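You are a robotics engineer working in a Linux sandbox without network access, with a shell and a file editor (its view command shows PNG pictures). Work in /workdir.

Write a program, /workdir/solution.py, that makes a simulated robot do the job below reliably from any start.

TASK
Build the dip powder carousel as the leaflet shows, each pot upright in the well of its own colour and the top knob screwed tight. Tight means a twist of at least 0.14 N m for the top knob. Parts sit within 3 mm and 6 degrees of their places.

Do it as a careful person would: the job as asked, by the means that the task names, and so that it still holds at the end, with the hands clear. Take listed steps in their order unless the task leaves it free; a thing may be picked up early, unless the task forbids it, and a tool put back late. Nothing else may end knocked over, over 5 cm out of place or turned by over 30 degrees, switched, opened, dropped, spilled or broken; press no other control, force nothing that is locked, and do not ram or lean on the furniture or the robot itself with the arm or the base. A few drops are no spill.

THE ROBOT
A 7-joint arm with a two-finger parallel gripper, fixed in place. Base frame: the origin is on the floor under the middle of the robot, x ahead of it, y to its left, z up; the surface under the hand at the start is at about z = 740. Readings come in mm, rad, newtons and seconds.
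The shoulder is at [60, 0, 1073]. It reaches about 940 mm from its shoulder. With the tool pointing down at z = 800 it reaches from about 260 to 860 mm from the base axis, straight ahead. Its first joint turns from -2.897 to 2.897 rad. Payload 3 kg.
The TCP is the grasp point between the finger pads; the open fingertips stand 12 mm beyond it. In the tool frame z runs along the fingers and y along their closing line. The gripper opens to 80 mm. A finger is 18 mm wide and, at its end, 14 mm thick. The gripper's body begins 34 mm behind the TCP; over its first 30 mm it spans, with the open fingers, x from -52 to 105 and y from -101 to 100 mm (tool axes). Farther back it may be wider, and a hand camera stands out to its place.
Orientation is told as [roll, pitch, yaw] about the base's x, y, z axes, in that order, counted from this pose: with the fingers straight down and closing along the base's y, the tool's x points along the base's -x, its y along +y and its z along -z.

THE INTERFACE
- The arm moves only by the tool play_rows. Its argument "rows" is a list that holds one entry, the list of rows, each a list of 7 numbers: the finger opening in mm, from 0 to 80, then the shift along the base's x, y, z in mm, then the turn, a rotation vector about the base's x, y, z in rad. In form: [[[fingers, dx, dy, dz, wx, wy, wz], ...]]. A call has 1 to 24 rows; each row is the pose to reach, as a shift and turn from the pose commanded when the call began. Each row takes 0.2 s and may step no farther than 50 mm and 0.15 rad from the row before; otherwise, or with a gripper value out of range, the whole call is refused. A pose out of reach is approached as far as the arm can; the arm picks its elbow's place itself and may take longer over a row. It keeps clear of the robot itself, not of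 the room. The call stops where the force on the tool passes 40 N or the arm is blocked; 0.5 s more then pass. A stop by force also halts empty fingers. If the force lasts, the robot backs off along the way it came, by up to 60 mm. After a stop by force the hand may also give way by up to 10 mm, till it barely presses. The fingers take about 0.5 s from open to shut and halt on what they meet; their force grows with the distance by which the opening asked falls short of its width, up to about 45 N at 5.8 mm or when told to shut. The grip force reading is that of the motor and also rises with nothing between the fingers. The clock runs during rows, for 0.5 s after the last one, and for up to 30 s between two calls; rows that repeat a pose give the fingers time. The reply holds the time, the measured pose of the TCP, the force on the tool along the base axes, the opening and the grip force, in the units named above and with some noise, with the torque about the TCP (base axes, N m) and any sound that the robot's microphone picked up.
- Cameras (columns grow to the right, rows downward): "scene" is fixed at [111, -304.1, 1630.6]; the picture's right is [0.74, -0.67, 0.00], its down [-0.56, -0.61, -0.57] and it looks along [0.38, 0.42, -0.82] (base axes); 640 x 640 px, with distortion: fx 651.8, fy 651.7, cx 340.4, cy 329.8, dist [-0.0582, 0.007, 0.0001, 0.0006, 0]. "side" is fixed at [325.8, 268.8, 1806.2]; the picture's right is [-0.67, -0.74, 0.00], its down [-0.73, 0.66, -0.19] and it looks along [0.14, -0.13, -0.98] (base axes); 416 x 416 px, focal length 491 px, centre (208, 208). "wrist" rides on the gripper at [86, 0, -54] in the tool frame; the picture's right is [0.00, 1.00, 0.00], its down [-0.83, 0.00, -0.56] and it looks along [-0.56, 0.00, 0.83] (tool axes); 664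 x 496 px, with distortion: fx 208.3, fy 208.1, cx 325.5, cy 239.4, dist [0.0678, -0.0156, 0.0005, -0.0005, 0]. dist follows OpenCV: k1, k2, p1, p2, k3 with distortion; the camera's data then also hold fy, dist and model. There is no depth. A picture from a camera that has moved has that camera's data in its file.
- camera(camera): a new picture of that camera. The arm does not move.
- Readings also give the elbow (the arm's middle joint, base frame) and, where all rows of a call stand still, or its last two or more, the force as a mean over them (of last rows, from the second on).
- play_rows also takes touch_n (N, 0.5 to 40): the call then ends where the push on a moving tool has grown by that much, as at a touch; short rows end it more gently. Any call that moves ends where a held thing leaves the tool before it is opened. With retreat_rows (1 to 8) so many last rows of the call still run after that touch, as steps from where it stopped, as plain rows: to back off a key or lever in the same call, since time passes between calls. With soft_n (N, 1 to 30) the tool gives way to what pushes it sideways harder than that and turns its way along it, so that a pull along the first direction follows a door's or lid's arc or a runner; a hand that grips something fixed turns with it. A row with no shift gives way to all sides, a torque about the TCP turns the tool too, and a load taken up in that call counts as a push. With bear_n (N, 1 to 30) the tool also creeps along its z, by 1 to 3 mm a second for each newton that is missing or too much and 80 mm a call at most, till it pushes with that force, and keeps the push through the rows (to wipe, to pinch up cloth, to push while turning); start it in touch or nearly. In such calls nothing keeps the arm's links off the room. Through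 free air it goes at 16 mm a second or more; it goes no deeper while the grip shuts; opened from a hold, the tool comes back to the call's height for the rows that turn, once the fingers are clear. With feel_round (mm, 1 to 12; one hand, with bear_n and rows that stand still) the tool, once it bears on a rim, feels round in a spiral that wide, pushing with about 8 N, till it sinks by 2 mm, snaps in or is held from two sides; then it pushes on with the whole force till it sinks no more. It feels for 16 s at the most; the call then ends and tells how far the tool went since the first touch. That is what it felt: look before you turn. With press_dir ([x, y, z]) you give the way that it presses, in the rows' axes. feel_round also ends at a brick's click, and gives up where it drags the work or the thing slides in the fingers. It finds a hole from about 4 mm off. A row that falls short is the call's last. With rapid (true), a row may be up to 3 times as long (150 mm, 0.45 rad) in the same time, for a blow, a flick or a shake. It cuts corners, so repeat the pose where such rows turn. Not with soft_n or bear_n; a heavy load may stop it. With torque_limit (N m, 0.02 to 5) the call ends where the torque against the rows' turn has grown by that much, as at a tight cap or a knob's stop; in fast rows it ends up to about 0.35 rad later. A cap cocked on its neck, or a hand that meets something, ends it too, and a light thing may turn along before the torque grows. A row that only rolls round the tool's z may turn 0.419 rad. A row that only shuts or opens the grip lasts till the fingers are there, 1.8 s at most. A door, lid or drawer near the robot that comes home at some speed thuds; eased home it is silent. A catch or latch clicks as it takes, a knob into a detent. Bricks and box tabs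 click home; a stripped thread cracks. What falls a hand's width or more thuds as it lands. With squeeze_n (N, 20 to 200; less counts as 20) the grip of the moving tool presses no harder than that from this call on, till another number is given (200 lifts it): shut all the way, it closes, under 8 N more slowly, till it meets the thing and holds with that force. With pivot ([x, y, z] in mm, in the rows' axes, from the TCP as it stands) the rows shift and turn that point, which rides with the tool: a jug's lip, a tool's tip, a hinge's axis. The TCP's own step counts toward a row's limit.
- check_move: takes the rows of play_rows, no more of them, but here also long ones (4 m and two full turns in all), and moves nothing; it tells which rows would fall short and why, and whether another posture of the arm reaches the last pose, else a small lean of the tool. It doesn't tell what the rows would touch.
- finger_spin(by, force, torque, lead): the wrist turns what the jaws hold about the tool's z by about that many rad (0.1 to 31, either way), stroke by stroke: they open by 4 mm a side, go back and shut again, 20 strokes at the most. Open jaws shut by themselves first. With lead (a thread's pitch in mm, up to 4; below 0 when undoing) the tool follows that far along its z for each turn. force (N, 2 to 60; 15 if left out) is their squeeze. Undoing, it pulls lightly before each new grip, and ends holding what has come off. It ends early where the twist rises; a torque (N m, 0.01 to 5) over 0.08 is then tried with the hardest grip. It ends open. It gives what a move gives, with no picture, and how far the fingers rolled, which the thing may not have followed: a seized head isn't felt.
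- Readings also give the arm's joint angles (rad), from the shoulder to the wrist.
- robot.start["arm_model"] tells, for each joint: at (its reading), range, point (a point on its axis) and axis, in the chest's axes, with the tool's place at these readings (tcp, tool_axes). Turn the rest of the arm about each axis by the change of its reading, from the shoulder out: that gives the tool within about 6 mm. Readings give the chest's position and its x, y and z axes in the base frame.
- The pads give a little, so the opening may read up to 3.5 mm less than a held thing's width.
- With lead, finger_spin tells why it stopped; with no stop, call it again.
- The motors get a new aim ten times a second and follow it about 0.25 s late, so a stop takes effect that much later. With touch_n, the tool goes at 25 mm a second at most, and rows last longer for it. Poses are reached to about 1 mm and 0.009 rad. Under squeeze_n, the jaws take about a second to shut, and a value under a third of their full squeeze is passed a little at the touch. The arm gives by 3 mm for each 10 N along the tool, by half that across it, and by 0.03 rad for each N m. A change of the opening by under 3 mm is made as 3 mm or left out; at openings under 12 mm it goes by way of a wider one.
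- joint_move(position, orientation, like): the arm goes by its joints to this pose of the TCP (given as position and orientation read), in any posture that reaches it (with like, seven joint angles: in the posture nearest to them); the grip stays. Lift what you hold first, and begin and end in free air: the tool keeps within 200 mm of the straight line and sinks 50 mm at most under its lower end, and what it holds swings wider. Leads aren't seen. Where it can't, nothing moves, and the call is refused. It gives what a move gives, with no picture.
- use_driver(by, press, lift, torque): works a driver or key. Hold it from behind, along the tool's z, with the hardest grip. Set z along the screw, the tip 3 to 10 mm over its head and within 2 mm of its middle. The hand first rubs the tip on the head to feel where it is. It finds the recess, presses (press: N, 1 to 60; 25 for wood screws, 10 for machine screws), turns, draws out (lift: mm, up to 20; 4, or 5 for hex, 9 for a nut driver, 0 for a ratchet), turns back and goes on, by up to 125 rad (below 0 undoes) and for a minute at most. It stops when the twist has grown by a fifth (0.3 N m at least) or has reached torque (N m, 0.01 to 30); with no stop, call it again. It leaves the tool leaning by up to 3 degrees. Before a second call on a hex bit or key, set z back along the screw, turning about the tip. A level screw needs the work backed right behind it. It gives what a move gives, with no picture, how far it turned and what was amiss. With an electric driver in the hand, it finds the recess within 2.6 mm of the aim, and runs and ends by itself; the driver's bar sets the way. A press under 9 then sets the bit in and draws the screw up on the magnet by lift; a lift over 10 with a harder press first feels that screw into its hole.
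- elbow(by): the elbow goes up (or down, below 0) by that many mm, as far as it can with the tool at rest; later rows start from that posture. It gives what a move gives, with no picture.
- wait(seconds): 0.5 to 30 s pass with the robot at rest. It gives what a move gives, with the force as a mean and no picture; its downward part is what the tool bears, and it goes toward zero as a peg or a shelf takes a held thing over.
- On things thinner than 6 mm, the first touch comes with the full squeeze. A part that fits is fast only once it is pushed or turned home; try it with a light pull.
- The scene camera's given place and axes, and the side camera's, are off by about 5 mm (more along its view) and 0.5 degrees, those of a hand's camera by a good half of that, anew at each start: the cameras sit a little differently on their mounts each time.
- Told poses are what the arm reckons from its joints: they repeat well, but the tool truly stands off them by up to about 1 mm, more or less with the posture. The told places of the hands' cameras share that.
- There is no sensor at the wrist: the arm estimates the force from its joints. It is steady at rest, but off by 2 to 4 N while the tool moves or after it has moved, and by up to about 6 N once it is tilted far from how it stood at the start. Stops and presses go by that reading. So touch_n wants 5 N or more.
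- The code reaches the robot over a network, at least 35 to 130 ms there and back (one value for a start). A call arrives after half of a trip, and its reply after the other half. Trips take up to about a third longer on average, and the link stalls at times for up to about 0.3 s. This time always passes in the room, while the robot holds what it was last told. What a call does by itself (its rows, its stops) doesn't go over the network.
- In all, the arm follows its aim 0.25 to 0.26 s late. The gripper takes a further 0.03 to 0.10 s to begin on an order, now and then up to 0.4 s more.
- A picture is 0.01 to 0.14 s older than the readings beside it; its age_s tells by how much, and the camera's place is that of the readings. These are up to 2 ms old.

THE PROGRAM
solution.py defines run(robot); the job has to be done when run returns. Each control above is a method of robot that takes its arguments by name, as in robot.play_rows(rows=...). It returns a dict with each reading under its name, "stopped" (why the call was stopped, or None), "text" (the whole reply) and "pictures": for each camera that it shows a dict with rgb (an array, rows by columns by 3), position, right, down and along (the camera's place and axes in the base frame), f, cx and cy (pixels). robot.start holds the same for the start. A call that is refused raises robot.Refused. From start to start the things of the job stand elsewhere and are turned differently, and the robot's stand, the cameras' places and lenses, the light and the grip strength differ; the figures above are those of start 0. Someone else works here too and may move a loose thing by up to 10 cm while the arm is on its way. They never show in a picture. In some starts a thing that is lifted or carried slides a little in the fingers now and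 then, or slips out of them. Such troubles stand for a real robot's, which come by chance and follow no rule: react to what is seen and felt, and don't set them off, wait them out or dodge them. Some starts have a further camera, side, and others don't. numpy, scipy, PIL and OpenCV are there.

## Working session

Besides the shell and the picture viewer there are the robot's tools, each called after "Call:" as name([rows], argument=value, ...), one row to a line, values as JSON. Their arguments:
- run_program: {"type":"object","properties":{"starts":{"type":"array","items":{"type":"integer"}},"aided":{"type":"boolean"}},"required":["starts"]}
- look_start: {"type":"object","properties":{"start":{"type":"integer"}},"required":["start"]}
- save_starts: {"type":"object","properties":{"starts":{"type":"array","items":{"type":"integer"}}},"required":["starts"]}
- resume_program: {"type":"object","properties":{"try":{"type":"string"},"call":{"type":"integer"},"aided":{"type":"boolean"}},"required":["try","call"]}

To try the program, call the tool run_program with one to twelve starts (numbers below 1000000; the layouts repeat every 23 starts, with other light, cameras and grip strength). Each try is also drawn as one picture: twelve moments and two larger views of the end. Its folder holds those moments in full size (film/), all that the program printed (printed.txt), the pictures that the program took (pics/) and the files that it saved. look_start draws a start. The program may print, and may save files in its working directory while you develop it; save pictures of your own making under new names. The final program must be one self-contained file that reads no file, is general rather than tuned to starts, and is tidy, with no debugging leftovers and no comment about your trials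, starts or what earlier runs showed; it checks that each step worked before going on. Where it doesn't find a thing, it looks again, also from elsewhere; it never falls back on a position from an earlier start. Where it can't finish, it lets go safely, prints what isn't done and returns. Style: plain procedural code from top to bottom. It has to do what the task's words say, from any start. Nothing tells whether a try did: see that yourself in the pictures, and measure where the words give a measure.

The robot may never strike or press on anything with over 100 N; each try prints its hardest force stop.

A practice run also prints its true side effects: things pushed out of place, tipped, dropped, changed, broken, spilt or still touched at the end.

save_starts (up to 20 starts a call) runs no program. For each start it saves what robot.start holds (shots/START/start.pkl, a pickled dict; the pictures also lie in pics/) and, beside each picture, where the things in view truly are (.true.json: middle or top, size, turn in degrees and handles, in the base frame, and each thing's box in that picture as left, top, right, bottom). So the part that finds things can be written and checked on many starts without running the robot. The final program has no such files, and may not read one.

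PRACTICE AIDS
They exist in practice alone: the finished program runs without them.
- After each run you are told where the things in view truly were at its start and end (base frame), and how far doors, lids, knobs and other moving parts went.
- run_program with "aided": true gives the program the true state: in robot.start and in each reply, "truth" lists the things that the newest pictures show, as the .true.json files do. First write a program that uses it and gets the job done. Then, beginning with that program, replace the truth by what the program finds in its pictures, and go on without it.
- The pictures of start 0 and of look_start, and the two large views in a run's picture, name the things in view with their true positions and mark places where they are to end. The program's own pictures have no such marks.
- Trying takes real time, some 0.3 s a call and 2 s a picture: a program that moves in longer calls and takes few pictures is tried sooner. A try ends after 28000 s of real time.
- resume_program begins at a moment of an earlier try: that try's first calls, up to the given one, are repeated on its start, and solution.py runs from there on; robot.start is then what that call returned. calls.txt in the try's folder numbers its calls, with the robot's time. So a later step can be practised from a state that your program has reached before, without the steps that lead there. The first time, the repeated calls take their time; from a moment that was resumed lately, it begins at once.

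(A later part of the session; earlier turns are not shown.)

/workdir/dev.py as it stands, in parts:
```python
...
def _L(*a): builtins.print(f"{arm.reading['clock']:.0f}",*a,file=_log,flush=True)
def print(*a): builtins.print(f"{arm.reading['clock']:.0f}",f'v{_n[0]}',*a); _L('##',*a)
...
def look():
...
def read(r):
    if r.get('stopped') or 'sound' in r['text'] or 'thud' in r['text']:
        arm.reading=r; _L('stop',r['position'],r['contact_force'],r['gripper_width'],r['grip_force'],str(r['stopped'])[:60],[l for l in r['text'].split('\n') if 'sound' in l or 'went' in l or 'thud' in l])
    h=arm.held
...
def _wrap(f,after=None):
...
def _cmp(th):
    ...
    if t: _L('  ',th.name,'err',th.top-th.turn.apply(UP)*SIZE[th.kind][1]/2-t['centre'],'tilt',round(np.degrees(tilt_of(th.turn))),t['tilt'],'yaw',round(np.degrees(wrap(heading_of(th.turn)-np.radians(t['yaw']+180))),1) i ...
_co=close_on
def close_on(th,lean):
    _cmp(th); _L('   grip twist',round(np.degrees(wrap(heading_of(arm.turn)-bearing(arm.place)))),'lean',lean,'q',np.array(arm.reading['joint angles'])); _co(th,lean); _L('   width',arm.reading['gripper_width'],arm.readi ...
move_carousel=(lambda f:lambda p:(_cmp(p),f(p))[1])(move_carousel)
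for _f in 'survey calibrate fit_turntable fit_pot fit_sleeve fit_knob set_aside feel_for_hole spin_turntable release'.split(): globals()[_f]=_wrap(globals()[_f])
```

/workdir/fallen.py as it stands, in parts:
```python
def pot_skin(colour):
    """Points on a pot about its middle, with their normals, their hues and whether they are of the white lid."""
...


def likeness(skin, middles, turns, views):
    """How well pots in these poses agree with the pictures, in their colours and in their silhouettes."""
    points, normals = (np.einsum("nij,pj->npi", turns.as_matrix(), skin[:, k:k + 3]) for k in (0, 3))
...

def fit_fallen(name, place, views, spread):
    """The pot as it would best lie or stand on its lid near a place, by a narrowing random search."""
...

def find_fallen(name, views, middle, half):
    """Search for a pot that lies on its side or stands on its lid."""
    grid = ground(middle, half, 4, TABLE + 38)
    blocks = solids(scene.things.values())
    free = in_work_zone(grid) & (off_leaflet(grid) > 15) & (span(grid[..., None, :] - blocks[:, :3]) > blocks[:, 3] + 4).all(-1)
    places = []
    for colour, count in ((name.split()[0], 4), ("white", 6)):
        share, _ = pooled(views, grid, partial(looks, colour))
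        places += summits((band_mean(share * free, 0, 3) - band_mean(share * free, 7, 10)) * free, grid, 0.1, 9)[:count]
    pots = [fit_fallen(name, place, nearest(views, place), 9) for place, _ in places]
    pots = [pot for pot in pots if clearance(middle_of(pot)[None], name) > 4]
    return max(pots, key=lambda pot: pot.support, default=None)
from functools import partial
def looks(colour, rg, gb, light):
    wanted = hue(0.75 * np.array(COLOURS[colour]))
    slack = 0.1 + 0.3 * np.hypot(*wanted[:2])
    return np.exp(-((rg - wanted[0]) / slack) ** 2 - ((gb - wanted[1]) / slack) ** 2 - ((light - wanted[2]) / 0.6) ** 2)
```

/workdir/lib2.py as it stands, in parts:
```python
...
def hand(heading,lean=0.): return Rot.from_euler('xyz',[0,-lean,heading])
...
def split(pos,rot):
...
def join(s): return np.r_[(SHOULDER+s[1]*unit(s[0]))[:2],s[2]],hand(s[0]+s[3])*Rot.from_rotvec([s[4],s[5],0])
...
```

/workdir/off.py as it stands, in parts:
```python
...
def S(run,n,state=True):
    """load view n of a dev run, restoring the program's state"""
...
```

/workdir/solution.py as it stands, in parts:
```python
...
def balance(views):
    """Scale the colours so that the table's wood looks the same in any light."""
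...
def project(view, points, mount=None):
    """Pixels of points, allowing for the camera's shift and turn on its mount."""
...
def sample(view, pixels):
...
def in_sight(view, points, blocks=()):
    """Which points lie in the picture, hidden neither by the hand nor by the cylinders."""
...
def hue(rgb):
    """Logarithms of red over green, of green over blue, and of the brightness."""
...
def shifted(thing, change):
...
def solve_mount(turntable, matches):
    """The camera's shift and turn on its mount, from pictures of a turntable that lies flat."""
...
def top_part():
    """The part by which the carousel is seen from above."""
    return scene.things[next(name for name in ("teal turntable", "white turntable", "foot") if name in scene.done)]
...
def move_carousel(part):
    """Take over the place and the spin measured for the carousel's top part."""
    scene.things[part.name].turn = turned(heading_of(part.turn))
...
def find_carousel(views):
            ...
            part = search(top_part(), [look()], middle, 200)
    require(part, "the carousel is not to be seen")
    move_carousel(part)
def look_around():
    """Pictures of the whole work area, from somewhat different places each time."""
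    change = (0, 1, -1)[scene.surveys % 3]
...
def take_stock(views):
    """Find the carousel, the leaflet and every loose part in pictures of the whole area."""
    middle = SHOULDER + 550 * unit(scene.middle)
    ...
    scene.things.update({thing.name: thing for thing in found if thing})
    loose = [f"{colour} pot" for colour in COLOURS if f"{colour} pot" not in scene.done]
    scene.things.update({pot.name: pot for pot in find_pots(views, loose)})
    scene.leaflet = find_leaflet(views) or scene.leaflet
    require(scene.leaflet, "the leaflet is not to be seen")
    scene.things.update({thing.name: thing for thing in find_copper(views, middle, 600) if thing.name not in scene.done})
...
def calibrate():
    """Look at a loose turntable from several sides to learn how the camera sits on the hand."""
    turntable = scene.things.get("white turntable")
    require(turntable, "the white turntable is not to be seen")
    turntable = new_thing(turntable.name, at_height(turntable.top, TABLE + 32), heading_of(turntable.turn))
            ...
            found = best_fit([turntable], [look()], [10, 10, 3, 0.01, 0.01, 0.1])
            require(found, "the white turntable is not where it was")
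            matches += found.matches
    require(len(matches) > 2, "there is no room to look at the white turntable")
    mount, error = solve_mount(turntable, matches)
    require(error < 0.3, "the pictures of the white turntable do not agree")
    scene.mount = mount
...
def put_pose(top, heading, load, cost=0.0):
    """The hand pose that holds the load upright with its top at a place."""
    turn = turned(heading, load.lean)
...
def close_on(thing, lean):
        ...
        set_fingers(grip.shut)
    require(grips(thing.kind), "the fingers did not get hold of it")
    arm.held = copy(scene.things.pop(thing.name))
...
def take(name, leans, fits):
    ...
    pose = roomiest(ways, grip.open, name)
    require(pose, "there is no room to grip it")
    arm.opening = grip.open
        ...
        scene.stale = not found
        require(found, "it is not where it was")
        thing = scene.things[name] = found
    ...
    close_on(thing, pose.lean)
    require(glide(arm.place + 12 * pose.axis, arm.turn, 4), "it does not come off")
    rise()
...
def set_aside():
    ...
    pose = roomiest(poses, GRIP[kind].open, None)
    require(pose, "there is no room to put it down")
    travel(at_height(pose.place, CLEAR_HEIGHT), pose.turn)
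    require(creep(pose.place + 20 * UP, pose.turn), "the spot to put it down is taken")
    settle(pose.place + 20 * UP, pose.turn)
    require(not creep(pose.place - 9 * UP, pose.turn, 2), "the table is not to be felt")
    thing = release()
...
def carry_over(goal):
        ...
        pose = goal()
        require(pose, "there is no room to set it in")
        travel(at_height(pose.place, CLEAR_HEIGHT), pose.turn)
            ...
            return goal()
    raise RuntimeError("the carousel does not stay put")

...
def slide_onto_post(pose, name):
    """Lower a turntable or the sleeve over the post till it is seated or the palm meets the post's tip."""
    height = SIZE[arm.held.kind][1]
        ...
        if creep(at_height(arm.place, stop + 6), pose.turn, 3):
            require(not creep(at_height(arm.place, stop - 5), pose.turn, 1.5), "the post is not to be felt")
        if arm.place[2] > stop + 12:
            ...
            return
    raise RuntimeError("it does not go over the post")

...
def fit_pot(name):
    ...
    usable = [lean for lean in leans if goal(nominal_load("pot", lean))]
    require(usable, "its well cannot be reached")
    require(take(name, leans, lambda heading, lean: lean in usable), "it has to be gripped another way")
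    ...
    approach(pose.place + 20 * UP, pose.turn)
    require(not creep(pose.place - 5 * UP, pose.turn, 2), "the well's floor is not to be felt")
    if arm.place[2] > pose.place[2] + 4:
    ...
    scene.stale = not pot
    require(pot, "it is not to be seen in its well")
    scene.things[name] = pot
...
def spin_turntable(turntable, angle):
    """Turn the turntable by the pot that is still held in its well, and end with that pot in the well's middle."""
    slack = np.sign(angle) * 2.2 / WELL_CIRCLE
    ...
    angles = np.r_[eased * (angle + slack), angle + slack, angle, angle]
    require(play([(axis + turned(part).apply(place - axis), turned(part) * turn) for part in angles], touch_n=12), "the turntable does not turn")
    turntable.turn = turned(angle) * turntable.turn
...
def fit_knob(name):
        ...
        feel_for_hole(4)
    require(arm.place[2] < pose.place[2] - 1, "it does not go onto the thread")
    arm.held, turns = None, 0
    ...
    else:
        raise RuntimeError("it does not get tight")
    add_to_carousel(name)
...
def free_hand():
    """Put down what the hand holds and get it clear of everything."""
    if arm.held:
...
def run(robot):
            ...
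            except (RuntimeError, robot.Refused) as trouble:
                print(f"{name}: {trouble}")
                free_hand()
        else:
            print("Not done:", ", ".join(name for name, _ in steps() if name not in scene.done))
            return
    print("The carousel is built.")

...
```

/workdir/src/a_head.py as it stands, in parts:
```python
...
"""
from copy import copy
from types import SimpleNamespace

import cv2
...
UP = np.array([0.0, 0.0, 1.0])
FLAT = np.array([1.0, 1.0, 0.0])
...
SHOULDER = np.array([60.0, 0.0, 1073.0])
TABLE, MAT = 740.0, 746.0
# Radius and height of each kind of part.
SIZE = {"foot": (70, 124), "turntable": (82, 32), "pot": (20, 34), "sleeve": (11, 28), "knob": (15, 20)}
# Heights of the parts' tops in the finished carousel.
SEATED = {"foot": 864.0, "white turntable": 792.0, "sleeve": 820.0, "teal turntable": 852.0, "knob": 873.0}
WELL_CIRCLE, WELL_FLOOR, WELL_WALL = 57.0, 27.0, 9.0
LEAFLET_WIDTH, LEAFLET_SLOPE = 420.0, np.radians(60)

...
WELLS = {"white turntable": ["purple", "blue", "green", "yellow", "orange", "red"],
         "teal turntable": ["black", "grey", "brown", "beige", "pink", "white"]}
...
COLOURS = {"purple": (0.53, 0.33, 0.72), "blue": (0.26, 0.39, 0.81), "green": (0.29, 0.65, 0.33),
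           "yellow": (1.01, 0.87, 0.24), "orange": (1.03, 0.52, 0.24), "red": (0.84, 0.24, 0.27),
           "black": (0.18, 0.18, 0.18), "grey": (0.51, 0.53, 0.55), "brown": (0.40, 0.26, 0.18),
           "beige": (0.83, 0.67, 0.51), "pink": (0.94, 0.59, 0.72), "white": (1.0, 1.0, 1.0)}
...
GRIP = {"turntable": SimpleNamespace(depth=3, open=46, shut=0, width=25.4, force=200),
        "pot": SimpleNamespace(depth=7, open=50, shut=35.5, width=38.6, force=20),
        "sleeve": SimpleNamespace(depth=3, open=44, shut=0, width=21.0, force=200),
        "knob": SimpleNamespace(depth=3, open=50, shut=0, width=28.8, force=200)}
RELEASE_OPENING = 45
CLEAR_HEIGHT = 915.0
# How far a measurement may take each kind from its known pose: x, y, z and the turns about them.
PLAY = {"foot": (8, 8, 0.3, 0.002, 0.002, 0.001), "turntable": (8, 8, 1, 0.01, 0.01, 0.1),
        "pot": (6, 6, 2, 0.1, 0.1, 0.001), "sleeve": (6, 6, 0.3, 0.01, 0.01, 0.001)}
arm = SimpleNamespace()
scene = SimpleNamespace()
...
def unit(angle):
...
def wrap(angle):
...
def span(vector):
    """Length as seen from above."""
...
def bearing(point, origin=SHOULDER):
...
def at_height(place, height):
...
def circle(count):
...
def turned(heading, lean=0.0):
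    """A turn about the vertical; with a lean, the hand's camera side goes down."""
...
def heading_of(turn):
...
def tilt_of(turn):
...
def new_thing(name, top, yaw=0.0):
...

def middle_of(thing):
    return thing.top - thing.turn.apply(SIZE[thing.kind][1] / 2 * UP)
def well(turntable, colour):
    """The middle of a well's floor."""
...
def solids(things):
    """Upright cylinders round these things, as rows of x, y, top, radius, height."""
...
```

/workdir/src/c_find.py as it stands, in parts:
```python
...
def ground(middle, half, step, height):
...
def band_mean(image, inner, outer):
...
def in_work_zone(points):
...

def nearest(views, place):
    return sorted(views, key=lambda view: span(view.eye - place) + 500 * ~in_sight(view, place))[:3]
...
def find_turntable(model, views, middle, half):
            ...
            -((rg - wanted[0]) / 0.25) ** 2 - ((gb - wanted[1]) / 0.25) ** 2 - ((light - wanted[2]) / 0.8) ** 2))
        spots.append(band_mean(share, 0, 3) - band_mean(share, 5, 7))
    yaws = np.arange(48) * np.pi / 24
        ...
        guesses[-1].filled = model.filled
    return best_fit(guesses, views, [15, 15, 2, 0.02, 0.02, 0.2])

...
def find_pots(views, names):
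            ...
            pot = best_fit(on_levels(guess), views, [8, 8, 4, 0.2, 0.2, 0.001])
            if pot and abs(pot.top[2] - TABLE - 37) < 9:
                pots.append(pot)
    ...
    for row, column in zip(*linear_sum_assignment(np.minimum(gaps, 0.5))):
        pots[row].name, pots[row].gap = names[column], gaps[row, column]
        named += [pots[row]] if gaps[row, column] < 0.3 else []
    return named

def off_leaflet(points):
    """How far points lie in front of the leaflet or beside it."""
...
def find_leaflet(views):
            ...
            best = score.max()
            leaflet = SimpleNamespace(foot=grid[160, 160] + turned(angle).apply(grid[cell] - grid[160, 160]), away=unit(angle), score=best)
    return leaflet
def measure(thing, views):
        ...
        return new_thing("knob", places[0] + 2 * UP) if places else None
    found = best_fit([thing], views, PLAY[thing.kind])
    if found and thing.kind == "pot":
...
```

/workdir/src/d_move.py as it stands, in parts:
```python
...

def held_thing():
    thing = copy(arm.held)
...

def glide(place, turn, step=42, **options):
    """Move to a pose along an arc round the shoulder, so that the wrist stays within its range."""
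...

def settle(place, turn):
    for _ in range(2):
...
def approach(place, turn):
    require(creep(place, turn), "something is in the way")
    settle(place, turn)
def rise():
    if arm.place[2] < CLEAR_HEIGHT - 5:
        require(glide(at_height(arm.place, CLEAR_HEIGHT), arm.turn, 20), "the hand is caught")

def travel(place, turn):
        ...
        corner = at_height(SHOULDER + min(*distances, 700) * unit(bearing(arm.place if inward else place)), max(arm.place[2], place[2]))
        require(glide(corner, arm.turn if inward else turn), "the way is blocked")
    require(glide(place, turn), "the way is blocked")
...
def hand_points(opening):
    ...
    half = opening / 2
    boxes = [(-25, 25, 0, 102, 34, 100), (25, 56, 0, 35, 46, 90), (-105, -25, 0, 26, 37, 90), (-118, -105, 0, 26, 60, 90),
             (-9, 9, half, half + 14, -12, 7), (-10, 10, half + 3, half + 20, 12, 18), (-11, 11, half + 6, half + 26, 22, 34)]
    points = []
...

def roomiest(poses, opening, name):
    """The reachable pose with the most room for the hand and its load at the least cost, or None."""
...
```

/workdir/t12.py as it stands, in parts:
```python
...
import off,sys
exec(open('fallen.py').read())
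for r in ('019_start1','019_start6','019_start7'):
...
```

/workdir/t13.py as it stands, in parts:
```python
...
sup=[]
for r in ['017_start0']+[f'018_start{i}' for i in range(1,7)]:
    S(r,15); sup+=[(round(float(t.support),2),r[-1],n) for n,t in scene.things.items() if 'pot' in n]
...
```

```bash
cd /workdir && cp -r src src_v1 && python - <<'EOF'
def sub(p,pairs):
    s=open(p).read()
    for a,b in pairs:
        assert s.count(a)==1,(p,a,s.count(a))
        s=s.replace(a,b)
    open(p,'w').write(s)
def between(p,a,b):
    s=open(p).read(); return s[s.index(a):s.index(b)] if b else s[s.index(a):]

sub('src/a_head.py',[
("from copy import copy\n","from copy import copy\nfrom functools import partial\n"),
('"knob": (15, 20)}','"knob": (15, 20)}'),
("width=38.6, force=20","width=38.0, force=20"),
("CLEAR_HEIGHT = 915.0\n","# Heights of the TCP at which a load passes over the loose parts, and over everything.\nLOW_HEIGHT, CLEAR_HEIGHT = 834.0, 915.0\n"),
('def middle_of(thing):','''def fallen(thing):
    return tilt_of(thing.turn) > 1


def middle_of(thing):'''),
])
sub('src/c_find.py',[
('''def nearest(views, place):''','''def is_like(colour, rg, gb, light):
    wanted = hue(0.75 * np.array(COLOURS[colour]))
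    return np.exp(-((rg - wanted[0]) / 0.25) ** 2 - ((gb - wanted[1]) / 0.25) ** 2 - ((light - wanted[2]) / 0.8) ** 2)


def nearest(views, place):'''),
(between('src/c_find.py',"        wanted = hue(0.75 * np.array(COLOURS[colour]))\n        share","        spots.append("),"        share, _ = pooled(views, grid, partial(is_like, colour))\n"),
("    return best_fit(guesses, views, [15, 15, 2, 0.02, 0.02, 0.2])","    return best_fit(guesses, views, [15, 15, 6, 0.06, 0.06, 0.2])"),
("if pot and abs(pot.top[2] - TABLE - 37) < 9:","if pot and pot.support > 0.72 and abs(pot.top[2] - TABLE - 37) < 9:"),
("        pots[row].name, pots[row].gap = names[column], gaps[row, column]\n","        pots[row].name = names[column]\n"),
(", away=unit(angle), score=best)",", away=unit(angle))"),
('''def off_leaflet(points):''','''def has_its_colour(pot, views):
    gaps = colour_gaps(pot, views)
    return gaps[pot.name.split()[0]] < min(gaps.values()) + 0.15


def find_in_well(name, turntable, views):
    """The pot if it stands in its well or leans on the well's wall."""
    top = well(turntable, name.split()[0]) + SIZE["pot"][1] * UP
    guesses = [new_thing(name, top + offset) for offset in [0 * UP, *(9 * circle(6) + 4 * UP)]]
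    pot = best_fit(guesses, views, [8, 8, 4, 0.2, 0.2, 0.001])
    return pot if pot and pot.support > 0.65 and abs(pot.top[2] - top[2] - 3) < 8 and has_its_colour(pot, views) else None


'''+between('fallen.py','def pot_skin','def find_fallen')+'''def find_fallen(name, views, middle, half):
    """Search for a pot that lies on its side or stands on its lid."""
    grid = ground(middle, half, 4, TABLE + 38)
    free = in_work_zone(grid) & (off_leaflet(grid) > 15) & (free_radius(grid) > 4)
    pots = []
    for measure_colour, count in ((partial(is_like, name.split()[0]), 4), (is_pale, 6)):
        share = pooled(views, grid, measure_colour)[0] * free
        for place, _ in summits((band_mean(share, 0, 3) - band_mean(share, 7, 10)) * free, grid, 0.1, 9)[:count]:
            pots.append(fit_fallen(name, place, nearest(views, place), 9))
    pots = [pot for pot in pots if pot.support > 0.3 and free_radius(middle_of(pot)) > 4]
    return max(pots, key=lambda pot: pot.support, default=None)


def free_radius(points):
    """How far points lie from the nearest thing, as seen from above."""
    blocks = solids(scene.things.values())
    return (span(points[..., None, :] - blocks[:, :3]) - blocks[:, 3]).min(-1)


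def off_leaflet(points):'''),
(between('src/c_find.py',"    found = best_fit([thing], views, PLAY[thing.kind])",None),
'''    if fallen(thing):
        found = fit_fallen(thing.name, middle_of(thing), views, 4)
        return found if found.support > 0.3 else None
    found = best_fit([thing], views, PLAY[thing.kind])
    return found if found and (thing.kind != "pot" or has_its_colour(found, views)) else None
'''),
])
sub('src/d_move.py',[
(between('src/d_move.py','def held_thing','def look'),'''def in_hand(load, place, turn):
    """Where a load, given in the frame of the hand's pose, is with the hand in this pose."""
    thing = copy(load)
    thing.top, thing.turn = place + turn.apply(load.top), turn * load.turn
    return thing


def held_thing():
    return in_hand(arm.held, arm.place, arm.turn)


def hold(thing):
    """Note how a thing sits in the fingers, which centre it between them."""
    arm.held = copy(thing)
    arm.held.top, arm.held.turn = arm.turn.inv().apply(thing.top - arm.place) * [1, 0, 1], arm.turn.inv() * thing.turn


'''),
(between('src/d_move.py','def glide','def settle'),'''def from_polar(angle, distance, height, twist, *tilts):
    return at_height(SHOULDER + distance * unit(angle), height), turned(angle + twist) * Rotation.from_rotvec([*tilts, 0])


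def polar_ends(place, turn):
    """The hand's pose now and at a goal, with the twist counted so that the wrist stays within its range."""
    return polar(arm.place, arm.turn, -arm.reading["joint angles"][6]), polar(place, turn, 0.8)


def glide(place, turn, step=42, **options):
    """Move to a pose along an arc round the shoulder, by about `step` a row."""
    start, end = polar_ends(place, turn)
    way = end - start
    length = np.linalg.norm([way[0] * max(start[1], end[1]), way[1], way[2]])
    count = int(max(length / step, (abs(way[0] + way[3]) + np.linalg.norm(way[4:])) / 0.12)) + 1
    return play([from_polar(*start + share * way) for share in np.minimum(np.arange(1, count + 3) / count, 1)], **options)


'''),
("        require(glide(corner, arm.turn if inward else turn)","        require(glide(corner, arm.turn if inward else turn)"),
('''    boxes = [(-25, 25, 0, 102, 34, 100), (25, 56, 0, 35, 46, 90), (-105, -25, 0, 26, 37, 90), (-118, -105, 0, 26, 60, 90),
''','''    boxes = [(-25, 25, 0, 102, 34, 100), (25, 56, 0, 35, 46, 240), (-105, -25, 0, 26, 37, 90), (-118, -105, 0, 26, 60, 90),
'''),
(between('src/d_move.py','def roomiest',None),'''def roomiest(poses, opening, name, least=1):
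    """The reachable pose with the most room for the hand at the least cost, or None."""
    hull = hand_points(opening)
    best, best_worth = None, -np.inf
    for pose in sorted(poses, key=lambda pose: pose.cost):
        if 10 - pose.cost > best_worth and all(reachable(at_height(pose.place, z), pose.turn) for z in (pose.place[2], CLEAR_HEIGHT)):
            room = clearance(pose.place + pose.turn.apply(hull), name)
            if room > least and min(room, 10) - pose.cost > best_worth:
                best, best_worth = pose, min(room, 10) - pose.cost
    return best


def clear_route(start, end, radius):
    """A way over the table on which a load of this radius passes over few other things."""
    grid = ground((start + end) / 2, span(end - start) / 2 + 150, 8, CLEAR_HEIGHT + 30)
    distance, farthest = span(grid - SHOULDER), max(span(start - SHOULDER), span(end - SHOULDER), 720)
    barred = (grid @ scene.leaflet.away < scene.front) | (off_leaflet(grid) < 135) | (distance < 300) | (distance > farthest)
    cost = 1 + np.clip(radius + 15 - free_radius(grid), 0, 25) / 3 + 12 * barred
    cost[[0, -1]] = cost[:, [0, -1]] = np.inf
    cell, last = (np.unravel_index(span(grid - place).argmin(), cost.shape) for place in (start, end))
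    moves = [(i, j) for i in (-1, 0, 1) for j in (-1, 0, 1) if i or j]
    total = np.full(cost.shape, np.inf)
    total[last] = 0
    for _ in range(2 * len(grid)):
        total = np.min([total] + [np.roll(total, move, (0, 1)) + cost * np.hypot(*move) for move in moves], 0)
    route = [start]
    while cell != last:
        cell = min(((cell[0] + i, cell[1] + j) for i, j in moves), key=total.__getitem__)
        route.append(grid[cell])
    route = np.array(route + [end]) * FLAT
    route[1:-1] = gaussian_filter1d(route, 1.2, axis=0, mode="nearest")[1:-1]
    return route


def carry(place, turn):
    """Bring the load to a pose, keeping it low and over free ground as far as that can be done."""
    radius, height = SIZE[arm.held.kind]
    disc = ground(0 * UP, 80, 16, 0)
    disc = np.r_[disc[span(disc) < radius], radius * circle(24)]
    hull = np.r_[hand_points(2 * GRIP[arm.held.kind].width / 2), arm.held.top + arm.held.turn.apply(np.r_[disc, disc - height * UP])]
    route = clear_route(arm.place, place, radius)
    along = np.r_[0, np.cumsum(span(np.diff(route, axis=0)) + 1e-6)]
    start, end = polar_ends(place, turn)
    shares = np.linspace(0, 1, int(along[-1] / 28 + abs(end - start)[3:].sum() / 0.12) + 2)
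    poses, needs = [], []
    for share in shares:
        point = np.array([np.interp(share * along[-1], along, column) for column in route.T])
        poses.append(from_polar(bearing(point), span(point - SHOULDER), 0, *(start + share * (end - start))[3:]))
        points = point + poses[-1][1].apply(hull)
        levels = np.arange(LOW_HEIGHT, CLEAR_HEIGHT, 10)
        needs.append(next((z for z in levels if clearance(points + z * UP, None) > 14), CLEAR_HEIGHT))
    needs[0], needs[-1] = max(needs[0], arm.place[2]), max(needs[-1], place[2])
    rows_apart = abs(np.subtract.outer(*[np.arange(len(shares))] * 2))
    heights = (needs - 20 * (rows_apart - 1).clip(0)).max(1)
    require(glide(at_height(arm.place, heights[0]), arm.turn, 20), "it does not come free")
    poses = [(point + z * UP, turn) for (point, turn), z in zip(poses, heights)]
    require(play(poses[1:] + poses[-1:] * 2), "the way is blocked")
    approach(place, turn)
'''.replace("2 * GRIP[arm.held.kind].width / 2","GRIP[arm.held.kind].width")),
])
EOF
cat > src/e_job.py <<'EOF'


# ---------------------------------------------------------------- keeping track of the things

def top_part():
    """The part by which the carousel is seen from above."""
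    return scene.things[next(name for name in ("teal turntable", "white turntable", "foot") if name in scene.done)]


def post_at(height):
    return at_height(scene.things["foot"].top, height)


def move_carousel(part):
    """Take over the place and the spin measured for the carousel's top part."""
    require(part, "the carousel is not to be seen")
    scene.things[part.name].turn = turned(heading_of(part.turn))
    for name in scene.done & set(SEATED):
        scene.things[name].top = at_height(part.top, SEATED[name])


def find_carousel(view):
    part = top_part()
    move_carousel(measure(part, [view]) or find_turntable(part, [view], part.top, 150))


def look_around():
    """Pictures of the whole work area, from somewhat different places each time."""
    change = (0, 1, -1)[scene.surveys % 3]
    scene.surveys += 1
    inner, outer = max(scene.distance - 50 + 40 * change, 400), min(scene.distance + 160 + 40 * change, 730)
    stops = [(angle, inner, -0.2) for angle in (-0.65, -0.22, 0.22, 0.65)]
    stops += [(angle, outer, -0.05) for angle in (0.7, 0.42, 0.14, -0.14, -0.45)]
    views = []
    rise()
    arm.opening = 80
    for angle, distance, lean in stops:
        angle += scene.middle + 0.15 * change
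        travel(at_height(SHOULDER + distance * unit(angle), 1020), turned(angle, lean))
        views.append(look())
    return views


def look_from_above(place):
    """A picture from above a place, unless the hand is there already from another side after each survey."""
    rise()
    if span(place - arm.place) > 10:
        travel(at_height(place, CLEAR_HEIGHT), turned(bearing(place) + 0.6 * (scene.surveys % 3 - 1)))
    return look()


def note(things):
    scene.things.update({thing.name: thing for thing in things if thing and thing.name not in scene.done})


def take_stock(views):
    """Find the carousel, the leaflet and every loose part in pictures of the whole area."""
    area = views, SHOULDER + 550 * unit(scene.middle), 600
    scene.things = {name: thing for name, thing in scene.things.items() if name in scene.done}
    part = top_part()
    move_carousel(find_foot(*area) if part.kind == "foot" else find_turntable(part, *area))
    note([find_turntable(new_thing(name, (TABLE + 33) * UP), *area) for name in WELLS if name not in scene.done])
    loose = [f"{colour} pot" for colour in COLOURS if f"{colour} pot" not in scene.done]
    note(find_pots(views, loose))
    scene.leaflet = find_leaflet(views) or scene.leaflet
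    require(scene.leaflet, "the leaflet is not to be seen")
    for name in loose:
        if name not in scene.things:
            due = name.split()[0] in WELLS.get(part.name, [])
            note([due and find_in_well(name, part, views) or find_fallen(name, *area)])
    note(find_copper(*area))


def calibrate():
    """Look at a loose turntable from several sides to learn how the camera sits on the hand."""
    turntable = scene.things.get("white turntable")
    require(turntable, "the white turntable is not to be seen")
    turntable = new_thing(turntable.name, at_height(turntable.top, TABLE + 32), heading_of(turntable.turn))
    matches = []
    for twist, height in ((-1.3, 960), (-0.4, 850), (0.5, CLEAR_HEIGHT), (1.4, 850), (2.3, 960)):
        place, turn = at_height(turntable.top, height), turned(bearing(turntable.top) + twist)
        if reachable(place, turn) and clearance(place + turn.apply(hand_points(80)), None) > 15:
            travel(at_height(place, max(height, CLEAR_HEIGHT)), turn)
            approach(place, turn)
            found = best_fit([turntable], [look()], [10, 10, 3, 0.01, 0.01, 0.1])
            require(found, "the white turntable is not where it was")
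            matches += found.matches
    require(len(matches) > 2, "there is no room to look at the white turntable")
    mount, error = solve_mount(turntable, matches)
    require(error < 0.3, "the pictures of the white turntable do not agree")
    scene.mount = mount


def survey():
    """Find everything anew; the first time also calibrate, and note where there is table to put things on."""
    views = look_around()
    if scene.spots:
        take_stock(views)
        return
    balance(views)
    take_stock(views)
    calibrate()
    take_stock(views)
    scene.spots = [thing.top for thing in scene.things.values() if thing.kind == "turntable"]
    scene.front = min(thing.top @ scene.leaflet.away for thing in scene.things.values())


# ---------------------------------------------------------------- taking and putting down

def levelled(thing):
    """The thing stood quite upright, unless it is tilted about as much as the mat's edge would tilt it."""
    if tilt_of(thing.turn) < 0.4 * (MAT - TABLE) / SIZE[thing.kind][0]:
        thing.turn = turned(heading_of(thing.turn))
    return thing


def upright_lean(turn):
    """The lean of the hand that stands a load upright which has this turn in it."""
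    x, _, z = turn.apply(UP)
    return wrap(np.arctan2(x, z) + 0.3) - 0.3


def grip_pose(thing, heading, lean, cost=0.0):
    """The hand pose for a grip, tilted along with a thing that stands aslant, and the way to back off from it."""
    axis = thing.turn.apply(UP)
    if fallen(thing):
        place, turn, axis = middle_of(thing) + 4 * axis * FLAT + (3 - 7 * axis[2]) * UP, turned(heading, lean), UP
    else:
        place = thing.top - GRIP[thing.kind].depth * axis
        turn = thing.turn * turned(heading - heading_of(thing.turn), lean)
    return SimpleNamespace(place=place, turn=turn, back=axis, heading=heading, lean=lean, cost=cost)


def choose_grip(name, fits, present=None):
    """The best grip, or None. `fits(heading, lean)` tells whether a grip will do for setting the thing in."""
    thing = scene.things[name]
    axis, outward = thing.turn.apply(UP), bearing(thing.top)
    headings = outward + np.radians(np.arange(-100, 191, 10))
    if abs(axis[2]) < 0.5:
        headings = np.arctan2(axis[1], axis[0]) + np.array([0, np.pi])
    poses = []
    for heading in headings:
        for lean in LEANS + (-0.6, -0.8) * int(fallen(thing)):
            cost = abs(wrap(heading - outward))
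            if fallen(thing):
                wanted = upright_lean(turned(heading, lean).inv() * thing.turn)
                cost += 20 * abs(wanted - np.clip(wanted, *LEAN_RANGE))
            else:
                cost += 8 * abs(lean) + 30 * (not fits(heading, lean))
            if present:
                cost += 5 * (abs(wrap(heading - present.heading)) + abs(lean - present.lean))
            poses.append(grip_pose(thing, heading, lean, cost))
    return roomiest(poses, GRIP[thing.kind].open + 4 * fallen(thing), name)


def close_on(name, pose):
    """Go down to a grip, shut the fingers and lift the thing off."""
    thing = scene.things[name]
    grip = GRIP[thing.kind]
    approach(pose.place, pose.turn)
    set_fingers(grip.shut, squeeze_n=grip.force)
    if not grips(thing.kind):
        set_fingers(grip.shut)
    require(grips(thing.kind), "the fingers did not get hold of it")
    hold(scene.things.pop(name))
    arm.origin = middle_of(thing)
    require(glide(arm.place + 12 * pose.back, arm.turn, 4), "it does not come off")


def take(name, fits):
    """Measure a loose thing from above and from close by, and pick it up. Tells whether the grip fits."""
    pose, views = None, []
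    for stage in range(3):
        thing = levelled(scene.things[name])
        pose = choose_grip(name, fits, pose)
        require(pose, "there is no room to grip it")
        if stage == 0 or (pose.turn * arm.turn.inv()).magnitude() > 0.4:
            rise()
            arm.opening = GRIP[thing.kind].open + 4 * fallen(thing)
            travel(at_height(pose.place, CLEAR_HEIGHT), pose.turn)
        if stage > 0:
            approach(pose.place + 30 * pose.back, pose.turn)
        if stage < 2:
            views.append(look())
            found = measure(thing, views[-1:]) and measure(thing, views)
            require(found, "it is not where it was")
            scene.things[name] = found
    close_on(name, pose)
    return not fallen(thing) and fits(pose.heading, pose.lean)


def any_grip(heading, lean):
    return True


def fetch(name, fits=any_grip):
    """Take a part in a grip that fits. What is in the way, fallen or gripped otherwise is to be set aside first."""
    require(name in scene.things, "it is not to be seen")
    if choose_grip(name, fits) is None:
        others = [other for other in scene.things.values() if other.name not in {name, *scene.done, *WELLS}]
        for other in sorted(others, key=lambda other: span(other.top - scene.things[name].top))[:3]:
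            if span(other.top - scene.things[name].top) < 130 and choose_grip(other.name, any_grip):
                take(other.name, any_grip)
                raise RuntimeError(f"the {other.name} has to make room")
    require(take(name, fits), "it has to be stood up and gripped anew")


def put_pose(top, heading, load, cost=0.0):
    """The hand pose that holds the load upright with its top at a place."""
    turn = turned(heading, upright_lean(load.turn))
    return SimpleNamespace(place=top - turn.apply(load.top), turn=turn, cost=cost)


def nominal_load(kind, lean):
    turn = turned(0, lean).inv()
    return SimpleNamespace(top=turn.apply(GRIP[kind].depth * UP), turn=turn)


def release(opening=None):
    thing, arm.held = held_thing(), None
    scene.things[thing.name] = thing
    set_fingers(opening or GRIP[thing.kind].open)
    return thing


def set_aside():
    """Put the load down, as upright as the hand can turn it, where a turntable lay at first or where it came from."""
    load = arm.held
    radius = SIZE[load.kind][0]
    wanted = upright_lean(load.turn)
    spots = [(spot + offset, 0) for spot in scene.spots for offset in [0 * UP, *(45 * circle(8) if radius < 40 else [])]]
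    poses = []
    for spot, cost in spots + [(arm.origin, 15)]:
        room = free_radius(spot) - radius
        cost += span(spot - SHOULDER) / 100 - min(room, 80) / 10
        for lean in {np.clip(wanted, *np.multiply(LEAN_RANGE, share)) for share in (1, 0.85)} if room > 0 else []:
            for twist in np.arange(-1.5, 3.2, 0.4):
                turn = turned(bearing(spot) + twist, lean)
                x, y, top, _, height = solids([in_hand(load, 0 * UP, turn)])[0]
                place = at_height(spot, TABLE) - [x, y, top - height]
                poses.append(SimpleNamespace(place=place, turn=turn, cost=cost + abs(twist + 0.3) + 20 * abs(lean - wanted)))
    pose = roomiest(poses, GRIP[load.kind].open, None)
    require(pose, "there is no room to put it down")
    carry(pose.place + 25 * UP, pose.turn)
    require(not creep(pose.place - 9 * UP, pose.turn, 2), "the table is not to be felt")
    require(arm.place[2] < pose.place[2] + 18, "the spot to put it down is taken")
    release(GRIP[load.kind].open + 6)


def free_hand():
    """Put down what the hand holds and get it clear of everything."""
    if arm.held:
        set_aside()
    if arm.opening < arm.reading["gripper_width"] - 1:
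        set_fingers(min(arm.reading["gripper_width"] + 8, 80))
    rise()


def hover(goal, gap):
    """Bring the load `gap` above the pose that `goal()` gives, once the carousel has been seen to be there."""
    for _ in range(4):
        pose = goal()
        require(pose, "there is no room to set it in")
        carry(pose.place + gap * UP, pose.turn)
        find_carousel(look())
        pose = goal()
        if pose and span(pose.place - arm.place) < 5:
            approach(pose.place + gap * UP, pose.turn)
            return pose
    raise RuntimeError("the carousel does not stay put")


def feel_for_hole(reach):
    play([(arm.place, arm.turn)] * 2, bear_n=6, feel_round=reach, press_dir=[0, 0, -1])


# ---------------------------------------------------------------- the steps of the leaflet

def gap_over_post(name):
    """How far above its seat a part has to be to clear the post's tip."""
    return SEATED["foot"] + 15 + SIZE[name.split()[-1]][1] - SEATED[name]


def slide_onto_post(pose):
    """Lower a turntable or the sleeve over the post till it is seated or the palm meets the post's tip."""
    stop = max(pose.place[2], SEATED["foot"] - 34)
    for _ in range(3):
        if creep(at_height(arm.place, stop + 8), pose.turn, 3):
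            require(not creep(at_height(arm.place, stop - 6), pose.turn, 1.5), "the post is not to be felt")
        if arm.place[2] > stop + 10:
            feel_for_hole(5)
        if arm.place[2] < stop + 10:
            return
    raise RuntimeError("it does not go over the post")


def add_to_carousel(name, yaw=0.0):
    scene.things[name] = new_thing(name, post_at(SEATED[name]), yaw)
    scene.done.add(name)


def loading_yaw(index):
    """The turntable's yaw that brings the well with this index to the front, on the side of the pots."""
    return bearing(scene.things["foot"].top) + np.radians(150 + 60 * index)


def measure_load():
    """See how the held turntable sits in the fingers, in which it may have slid."""
    load = held_thing()
    guesses = [shifted(load, np.r_[-drop * UP, 0, 0, 0]) for drop in (0, 7)]
    found = best_fit(guesses, [look()], [4, 4, 6, 0.1, 0.1, 0.05])
    require(found, "it has shifted in the fingers")
    if np.linalg.norm(found.top - load.top) > 2.5 or (found.turn * load.turn.inv()).magnitude() > 0.04:
        hold(found)


def fit_turntable(name):
    def goal(load):
        heading = loading_yaw(0) - heading_of(turned(0, upright_lean(load.turn)) * load.turn)
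        return put_pose(post_at(SEATED[name]), heading, load)

    def fits(heading, lean):
        heading += loading_yaw(0) - heading_of(scene.things[name].turn if name in scene.things else held_thing().turn)
        pose = put_pose(post_at(SEATED[name]), heading, nominal_load("turntable", lean))
        return reachable(at_height(pose.place, 830), pose.turn) and abs(wrap(heading - bearing(pose.place) - 0.6)) < 2.2

    fetch(name, fits)
    pose = goal(arm.held)
    carry(pose.place + gap_over_post(name) * UP, pose.turn)
    measure_load()
    pose = goal(arm.held)
    approach(pose.place + gap_over_post(name) * UP, pose.turn)
    slide_onto_post(pose)
    measure_load()
    require(tilt_of(held_thing().turn) < 0.1, "it hangs askew")
    release()


def check_turntable(name):
    view = look_from_above(post_at(0))
    found = find_turntable(new_thing(name, post_at(SEATED[name])), [view], post_at(0), 150)
    require(found and abs(found.top[2] - SEATED[name]) < 3 and tilt_of(found.turn) < 0.07, "it is not on its seat")
    add_to_carousel(name)
    move_carousel(found)


def spin_turntable(turntable, angle):
    """Turn the turntable by the pot that is still held in its well, and end with that pot in the well's middle."""
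    slack = np.sign(angle) * 2.2 / WELL_CIRCLE
    eased = (1 - np.cos(np.linspace(0, np.pi, int(16 * abs(angle)) + 4))) / 2
    axis, place, turn = turntable.top * FLAT, arm.place + UP, arm.turn
    angles = np.r_[eased * (angle + slack), angle + slack, angle, angle]
    poses = [(axis + turned(part).apply(place - axis), turned(part) * turn) for part in angles]
    turntable.turn = turned(angle) * turntable.turn
    require(play(poses, touch_n=12), "the turntable does not turn")


def fit_pot(name):
    """Set a pot in its well, and by it turn the next well to the front."""
    colour, turntable = name.split()[0], top_part()

    def goal(load, least):
        top = well(turntable, colour) + SIZE["pot"][1] * UP
        poses = [put_pose(top, bearing(turntable.top, top) + aside, load, 10 * abs(aside)) for aside in (0, -0.15, 0.15)]
        return roomiest(poses, RELEASE_OPENING, name, least)

    usable = [lean for lean in LEANS if goal(nominal_load("pot", lean), 1)]
    require(usable, "its well cannot be reached")
    fetch(name, lambda heading, lean: lean in usable)
    pose = hover(lambda: goal(arm.held, -1), 42)
    approach(pose.place + 20 * UP, pose.turn)
    require(not creep(pose.place - 11 * UP, pose.turn, 2), "the well's floor is not to be felt")
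    if arm.place[2] > pose.place[2] + 4:
        feel_for_hole(4)
    require(arm.place[2] < pose.place[2] + 4, "it does not go down into its well")
    angle = wrap(loading_yaw(min(WELLS[turntable.name].index(colour) + 1, 5)) - heading_of(turntable.turn))
    if abs(angle) > 0.025:
        spin_turntable(turntable, angle)
    release(RELEASE_OPENING)
    require(glide(arm.place + 30 * UP, arm.turn, 10), "the hand is caught")


def check_pot(name):
    colour, turntable = name.split()[0], top_part()
    view = look_from_above(well(turntable, colour))
    find_carousel(view)
    pot = find_in_well(name, turntable, [view])
    require(pot, "it is not in its well")
    offset = pot.top - well(turntable, colour) - SIZE["pot"][1] * UP
    require(span(offset) < 3.8 and abs(offset[2]) < 4 and tilt_of(pot.turn) < 0.17, "it does not sit flat in its well")
    scene.things.pop(name, None)
    turntable.filled = turntable.filled + [colour]
    scene.done.add(name)


def fit_sleeve(name):
    fetch(name)
    slide_onto_post(hover(lambda: put_pose(post_at(SEATED[name]), bearing(post_at(0)), arm.held), gap_over_post(name)))
    release()


def check_sleeve(name):
    view = look_from_above(post_at(0))
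    find_carousel(view)
    rim = post_at(SEATED[name]) + 8.3 * circle(24)
    rim = rim[in_sight(view, rim, solids([scene.things["foot"]]))]
    require(len(rim) and is_copper(*hue(sample(view, project(view, rim)))).mean() > 0.4, "it is not on the post")
    add_to_carousel(name)


def set_knob_on_post(name):
    """Pictures show the shiny knob only roughly, so it is centred by two grips across each other."""
    fetch(name)
    set_aside()
    knob = scene.things[name] = new_thing(name, at_height(scene.things[name].top, TABLE + SIZE["knob"][1]))
    across = [grip_pose(knob, heading_of(arm.turn) + side * np.pi / 2, 0) for side in (1, -1)]
    pose = roomiest(across, arm.opening, name)
    require(pose, "there is no room to grip it")
    approach(arm.place + 35 * UP, arm.turn)
    require(glide(pose.place + 35 * UP, pose.turn), "something is in the way")
    settle(pose.place + 35 * UP, pose.turn)
    require(measure(knob, [look()]), "it is not where it was")
    close_on(name, pose)
    pose = hover(lambda: put_pose(post_at(SEATED["foot"] + SIZE["knob"][1]), bearing(post_at(0)), arm.held), 15)
    require(not creep(pose.place - 9 * UP, pose.turn, 1.2), "the post is not to be felt")
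    if arm.place[2] > pose.place[2] - 1.5:
        feel_for_hole(4)
    require(arm.place[2] < pose.place[2] - 1, "it does not go onto the thread")
    arm.held = None


def fit_knob(name):
    """Screw the knob down till it is tight; one that went tight too high up is first undone."""
    if scene.post_top < SEATED["foot"] + 6:
        set_knob_on_post(name)
    else:
        find_carousel(look_from_above(post_at(0)))
        arm.opening = GRIP["knob"].open
        approach(post_at(max(scene.post_top - 6, SEATED[name])), arm.turn)
    if scene.tight:
        scene.tight = False
        read(arm.robot.finger_spin(by=-12.6, force=30, lead=-THREAD_PITCH))
    turn = turned(bearing(post_at(0)))
    arm.opening = 44
    for _ in range(8):
        read(arm.robot.finger_spin(by=12.6, force=15, torque=KNOB_TORQUE, lead=THREAD_PITCH))
        scene.tight = "torque" in (arm.reading["stopped"] or "")
        if scene.tight:
            return
        require(glide(at_height(arm.place, SEATED[name] - 1), turn), "the hand is caught")
    raise RuntimeError("it does not get tight")


def check_knob(name):
    """Feel with the shut fingers how high the knob stands."""
    find_carousel(look_from_above(post_at(0)))
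    set_fingers(0)
    approach(post_at(SEATED[name] + 16 + FINGERTIP), arm.turn)
    touched = not creep(post_at(SEATED["foot"] - 4 + FINGERTIP), arm.turn, 1.5)
    scene.post_top = arm.place[2] - FINGERTIP
    rise()
    require(touched and scene.tight and abs(scene.post_top - SEATED[name]) < 3, "it is not tight on its seat")
    add_to_carousel(name)


def steps():
    """The leaflet's steps, each as the part's name, the way to fit it and the way to check it."""
    order = []
    for turntable, closing in zip(WELLS, (("sleeve", fit_sleeve, check_sleeve), ("knob", fit_knob, check_knob))):
        order.append((turntable, fit_turntable, check_turntable))
        order += [(f"{colour} pot", fit_pot, check_pot) for colour in WELLS[turntable]]
        order.append(closing)
    return order


def works(name, action):
    """Whether an action goes through; if not, the trouble is printed."""
    try:
        action()
        return True
    except (RuntimeError, arm.robot.Refused) as trouble:
        print(f"{name}: {trouble}")
        return False


def begin(robot):
    arm.robot, arm.held, arm.opening = robot, None, 80
    read(robot.start)
    camera = robot.start["pictures"]["scene"]
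    aim = camera["position"] + np.array(camera["along"]) * (TABLE - camera["position"][2]) / camera["along"][2]
    scene.middle, scene.distance = bearing(aim), span(aim - SHOULDER)
    scene.white, scene.mount = np.ones(3, np.float32), np.zeros(6)
    scene.things, scene.done = {"foot": new_thing("foot", SEATED["foot"] * UP)}, {"foot"}
    scene.leaflet, scene.spots, scene.surveys = None, [], 0
    scene.post_top, scene.tight = SEATED["foot"], False


def let_go():
    """Open the fingers at the first touch straight below, when no proper place can be had."""
    if arm.held:
        creep(at_height(arm.place, TABLE + 15), arm.turn, 3)
        release()
    rise()


def run(robot):
    begin(robot)
    known = False
    for name, fit_part, check_part in steps():
        for _ in range(10):
            known = (known or works(name, survey)) and works(name, partial(fit_part, name))
            if not any(works(name, action) for action in (free_hand, free_hand, free_hand, let_go)):
                break
            if scene.spots and works(name, partial(check_part, name)):
                break
            known = False
        if name not in scene.done:
            print("Not done:", ", ".join(name for name, *_ in steps() if name not in scene.done))
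            return
    print("The carousel is built.")
EOF
python - <<'EOF'
p='/workdir/src/a_head.py'; s=open(p).read()
s=s.replace('"knob": 873.0}','"knob": 876.0}').replace("RELEASE_OPENING = 45\n","""RELEASE_OPENING, FINGERTIP = 45, 12
# Leans of the hand to try for a grip, and the most that it can lean close to the table.
LEANS, LEAN_RANGE = (-0.35, -0.2, 0, 0.16, 0.23, 0.3), (-1.05, 0.4)
""").replace("LEAFLET_WIDTH, LEAFLET_SLOPE","THREAD_PITCH, KNOB_TORQUE = 1.25, 0.22\nLEAFLET_WIDTH, LEAFLET_SLOPE")
open(p,'w').write(s)
p='/workdir/dev.py'; s=open(p).read()
s=s[:s.index("_co=close_on")]+'''_co=close_on
def close_on(name,pose):
    _cmp(scene.things[name]); _L('   grip twist',round(np.degrees(wrap(pose.heading-bearing(arm.place)))),'lean',pose.lean); _co(name,pose); _L('   width',arm.reading['gripper_width'],arm.reading['grip_force'])
move_carousel=(lambda f:lambda p:(p and _cmp(p),f(p))[1])(move_carousel)
for _f in 'survey calibrate fit_turntable fit_pot fit_sleeve fit_knob set_aside feel_for_hole spin_turntable release carry let_go'.split(): globals()[_f]=_wrap(globals()[_f])
check_knob=(lambda f:lambda n:(f(n),_L('post_top',scene.post_top)))(check_knob)
'''
open(p,'w').write(s)
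EOF
sh mk.sh; python -m pyflakes solution.py 2>&1 | head; cat > t14.py <<'EOF'
from off import *
from tools import sheet
from PIL import Image
# single-view pot check, positives and negatives
E=[];neg=0;t0=time.time()
for r in [f'018_start{i}' for i in (1,2,4,6)]:
    L=open(f'runs/{r}/log.txt').read().split('\n'); name=None
    for k,l in enumerate(L):
        if '> fit_pot' in l: name=l.split('fit_pot ')[1]
        if '> release 45' in l:
            n=[int(x.split()[2]) for x in L[k+1:k+9] if ' look ' in x][1]
            v=S(r,n); find_carousel(v); tt=top_part(); c=name.split()[0]; pot=find_in_well(name,tt,[v])
            if not pot: print('miss',r,n,name); continue
            off=pot.top-well(tt,c)-34*UP; E.append(np.r_[span(off),off[2],np.degrees(tilt_of(pot.turn)),pot.support])
            if span(off)>3 or abs(off[2])>3 or tilt_of(pot.turn)>.12: print(r,n,name,E[-1])
            i=WELLS[tt.name].index(c)
            if i<5:
                p=find_in_well(WELLS[tt.name][i+1]+' pot',tt,[v])
                if p: print('false',r,n,p.name,p.support,p.top-well(tt,p.name.split()[0])-34*UP)
print(np.mean(E,0),np.std(E,0),np.max(E,0),np.min(E,0),time.time()-t0)
EOF
python t14.py
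```

```text
python3.13: No module named pyflakes
false 018_start1 80 grey pot 0.9047619047619048 [8.06 0.13 2.93]
false 018_start1 98 pink pot 0.875 [-1.86 -9.19 -0.42]
018_start1 110 white pot [ 3.75 -2.76  6.77  0.78]
018_start2 105 grey pot [ 2.66 -0.26  7.19  0.84]
false 018_start2 111 beige pot 0.84375 [ 8.32 -5.15  1.39]
false 018_start2 117 pink pot 0.8125 [-0.22 -8.32 -0.79]
018_start2 123 pink pot [ 1.34 -0.78  7.41  0.86]
018_start2 135 pink pot [4.88 4.27 6.43 0.73]
false 018_start4 90 beige pot 0.78125 [ 0.38 -9.4   1.4 ]
false 018_start4 96 pink pot 0.796875 [-6.55 -4.3  -0.61]
false 018_start6 96 beige pot 0.78125 [ 7.98 -3.96 -0.31]
false 018_start6 102 pink pot 0.84375 [ 0.88 -8.86 -0.19]
false 018_start6 108 white pot 0.9375 [-5.97 -5.03 -1.84]
[ 1.47 -1.39  1.88  0.94] [0.81 1.11 1.84 0.06] [4.88 4.27 7.41 1.  ] [ 0.24 -2.82  0.18  0.73] 30.248119354248047
```

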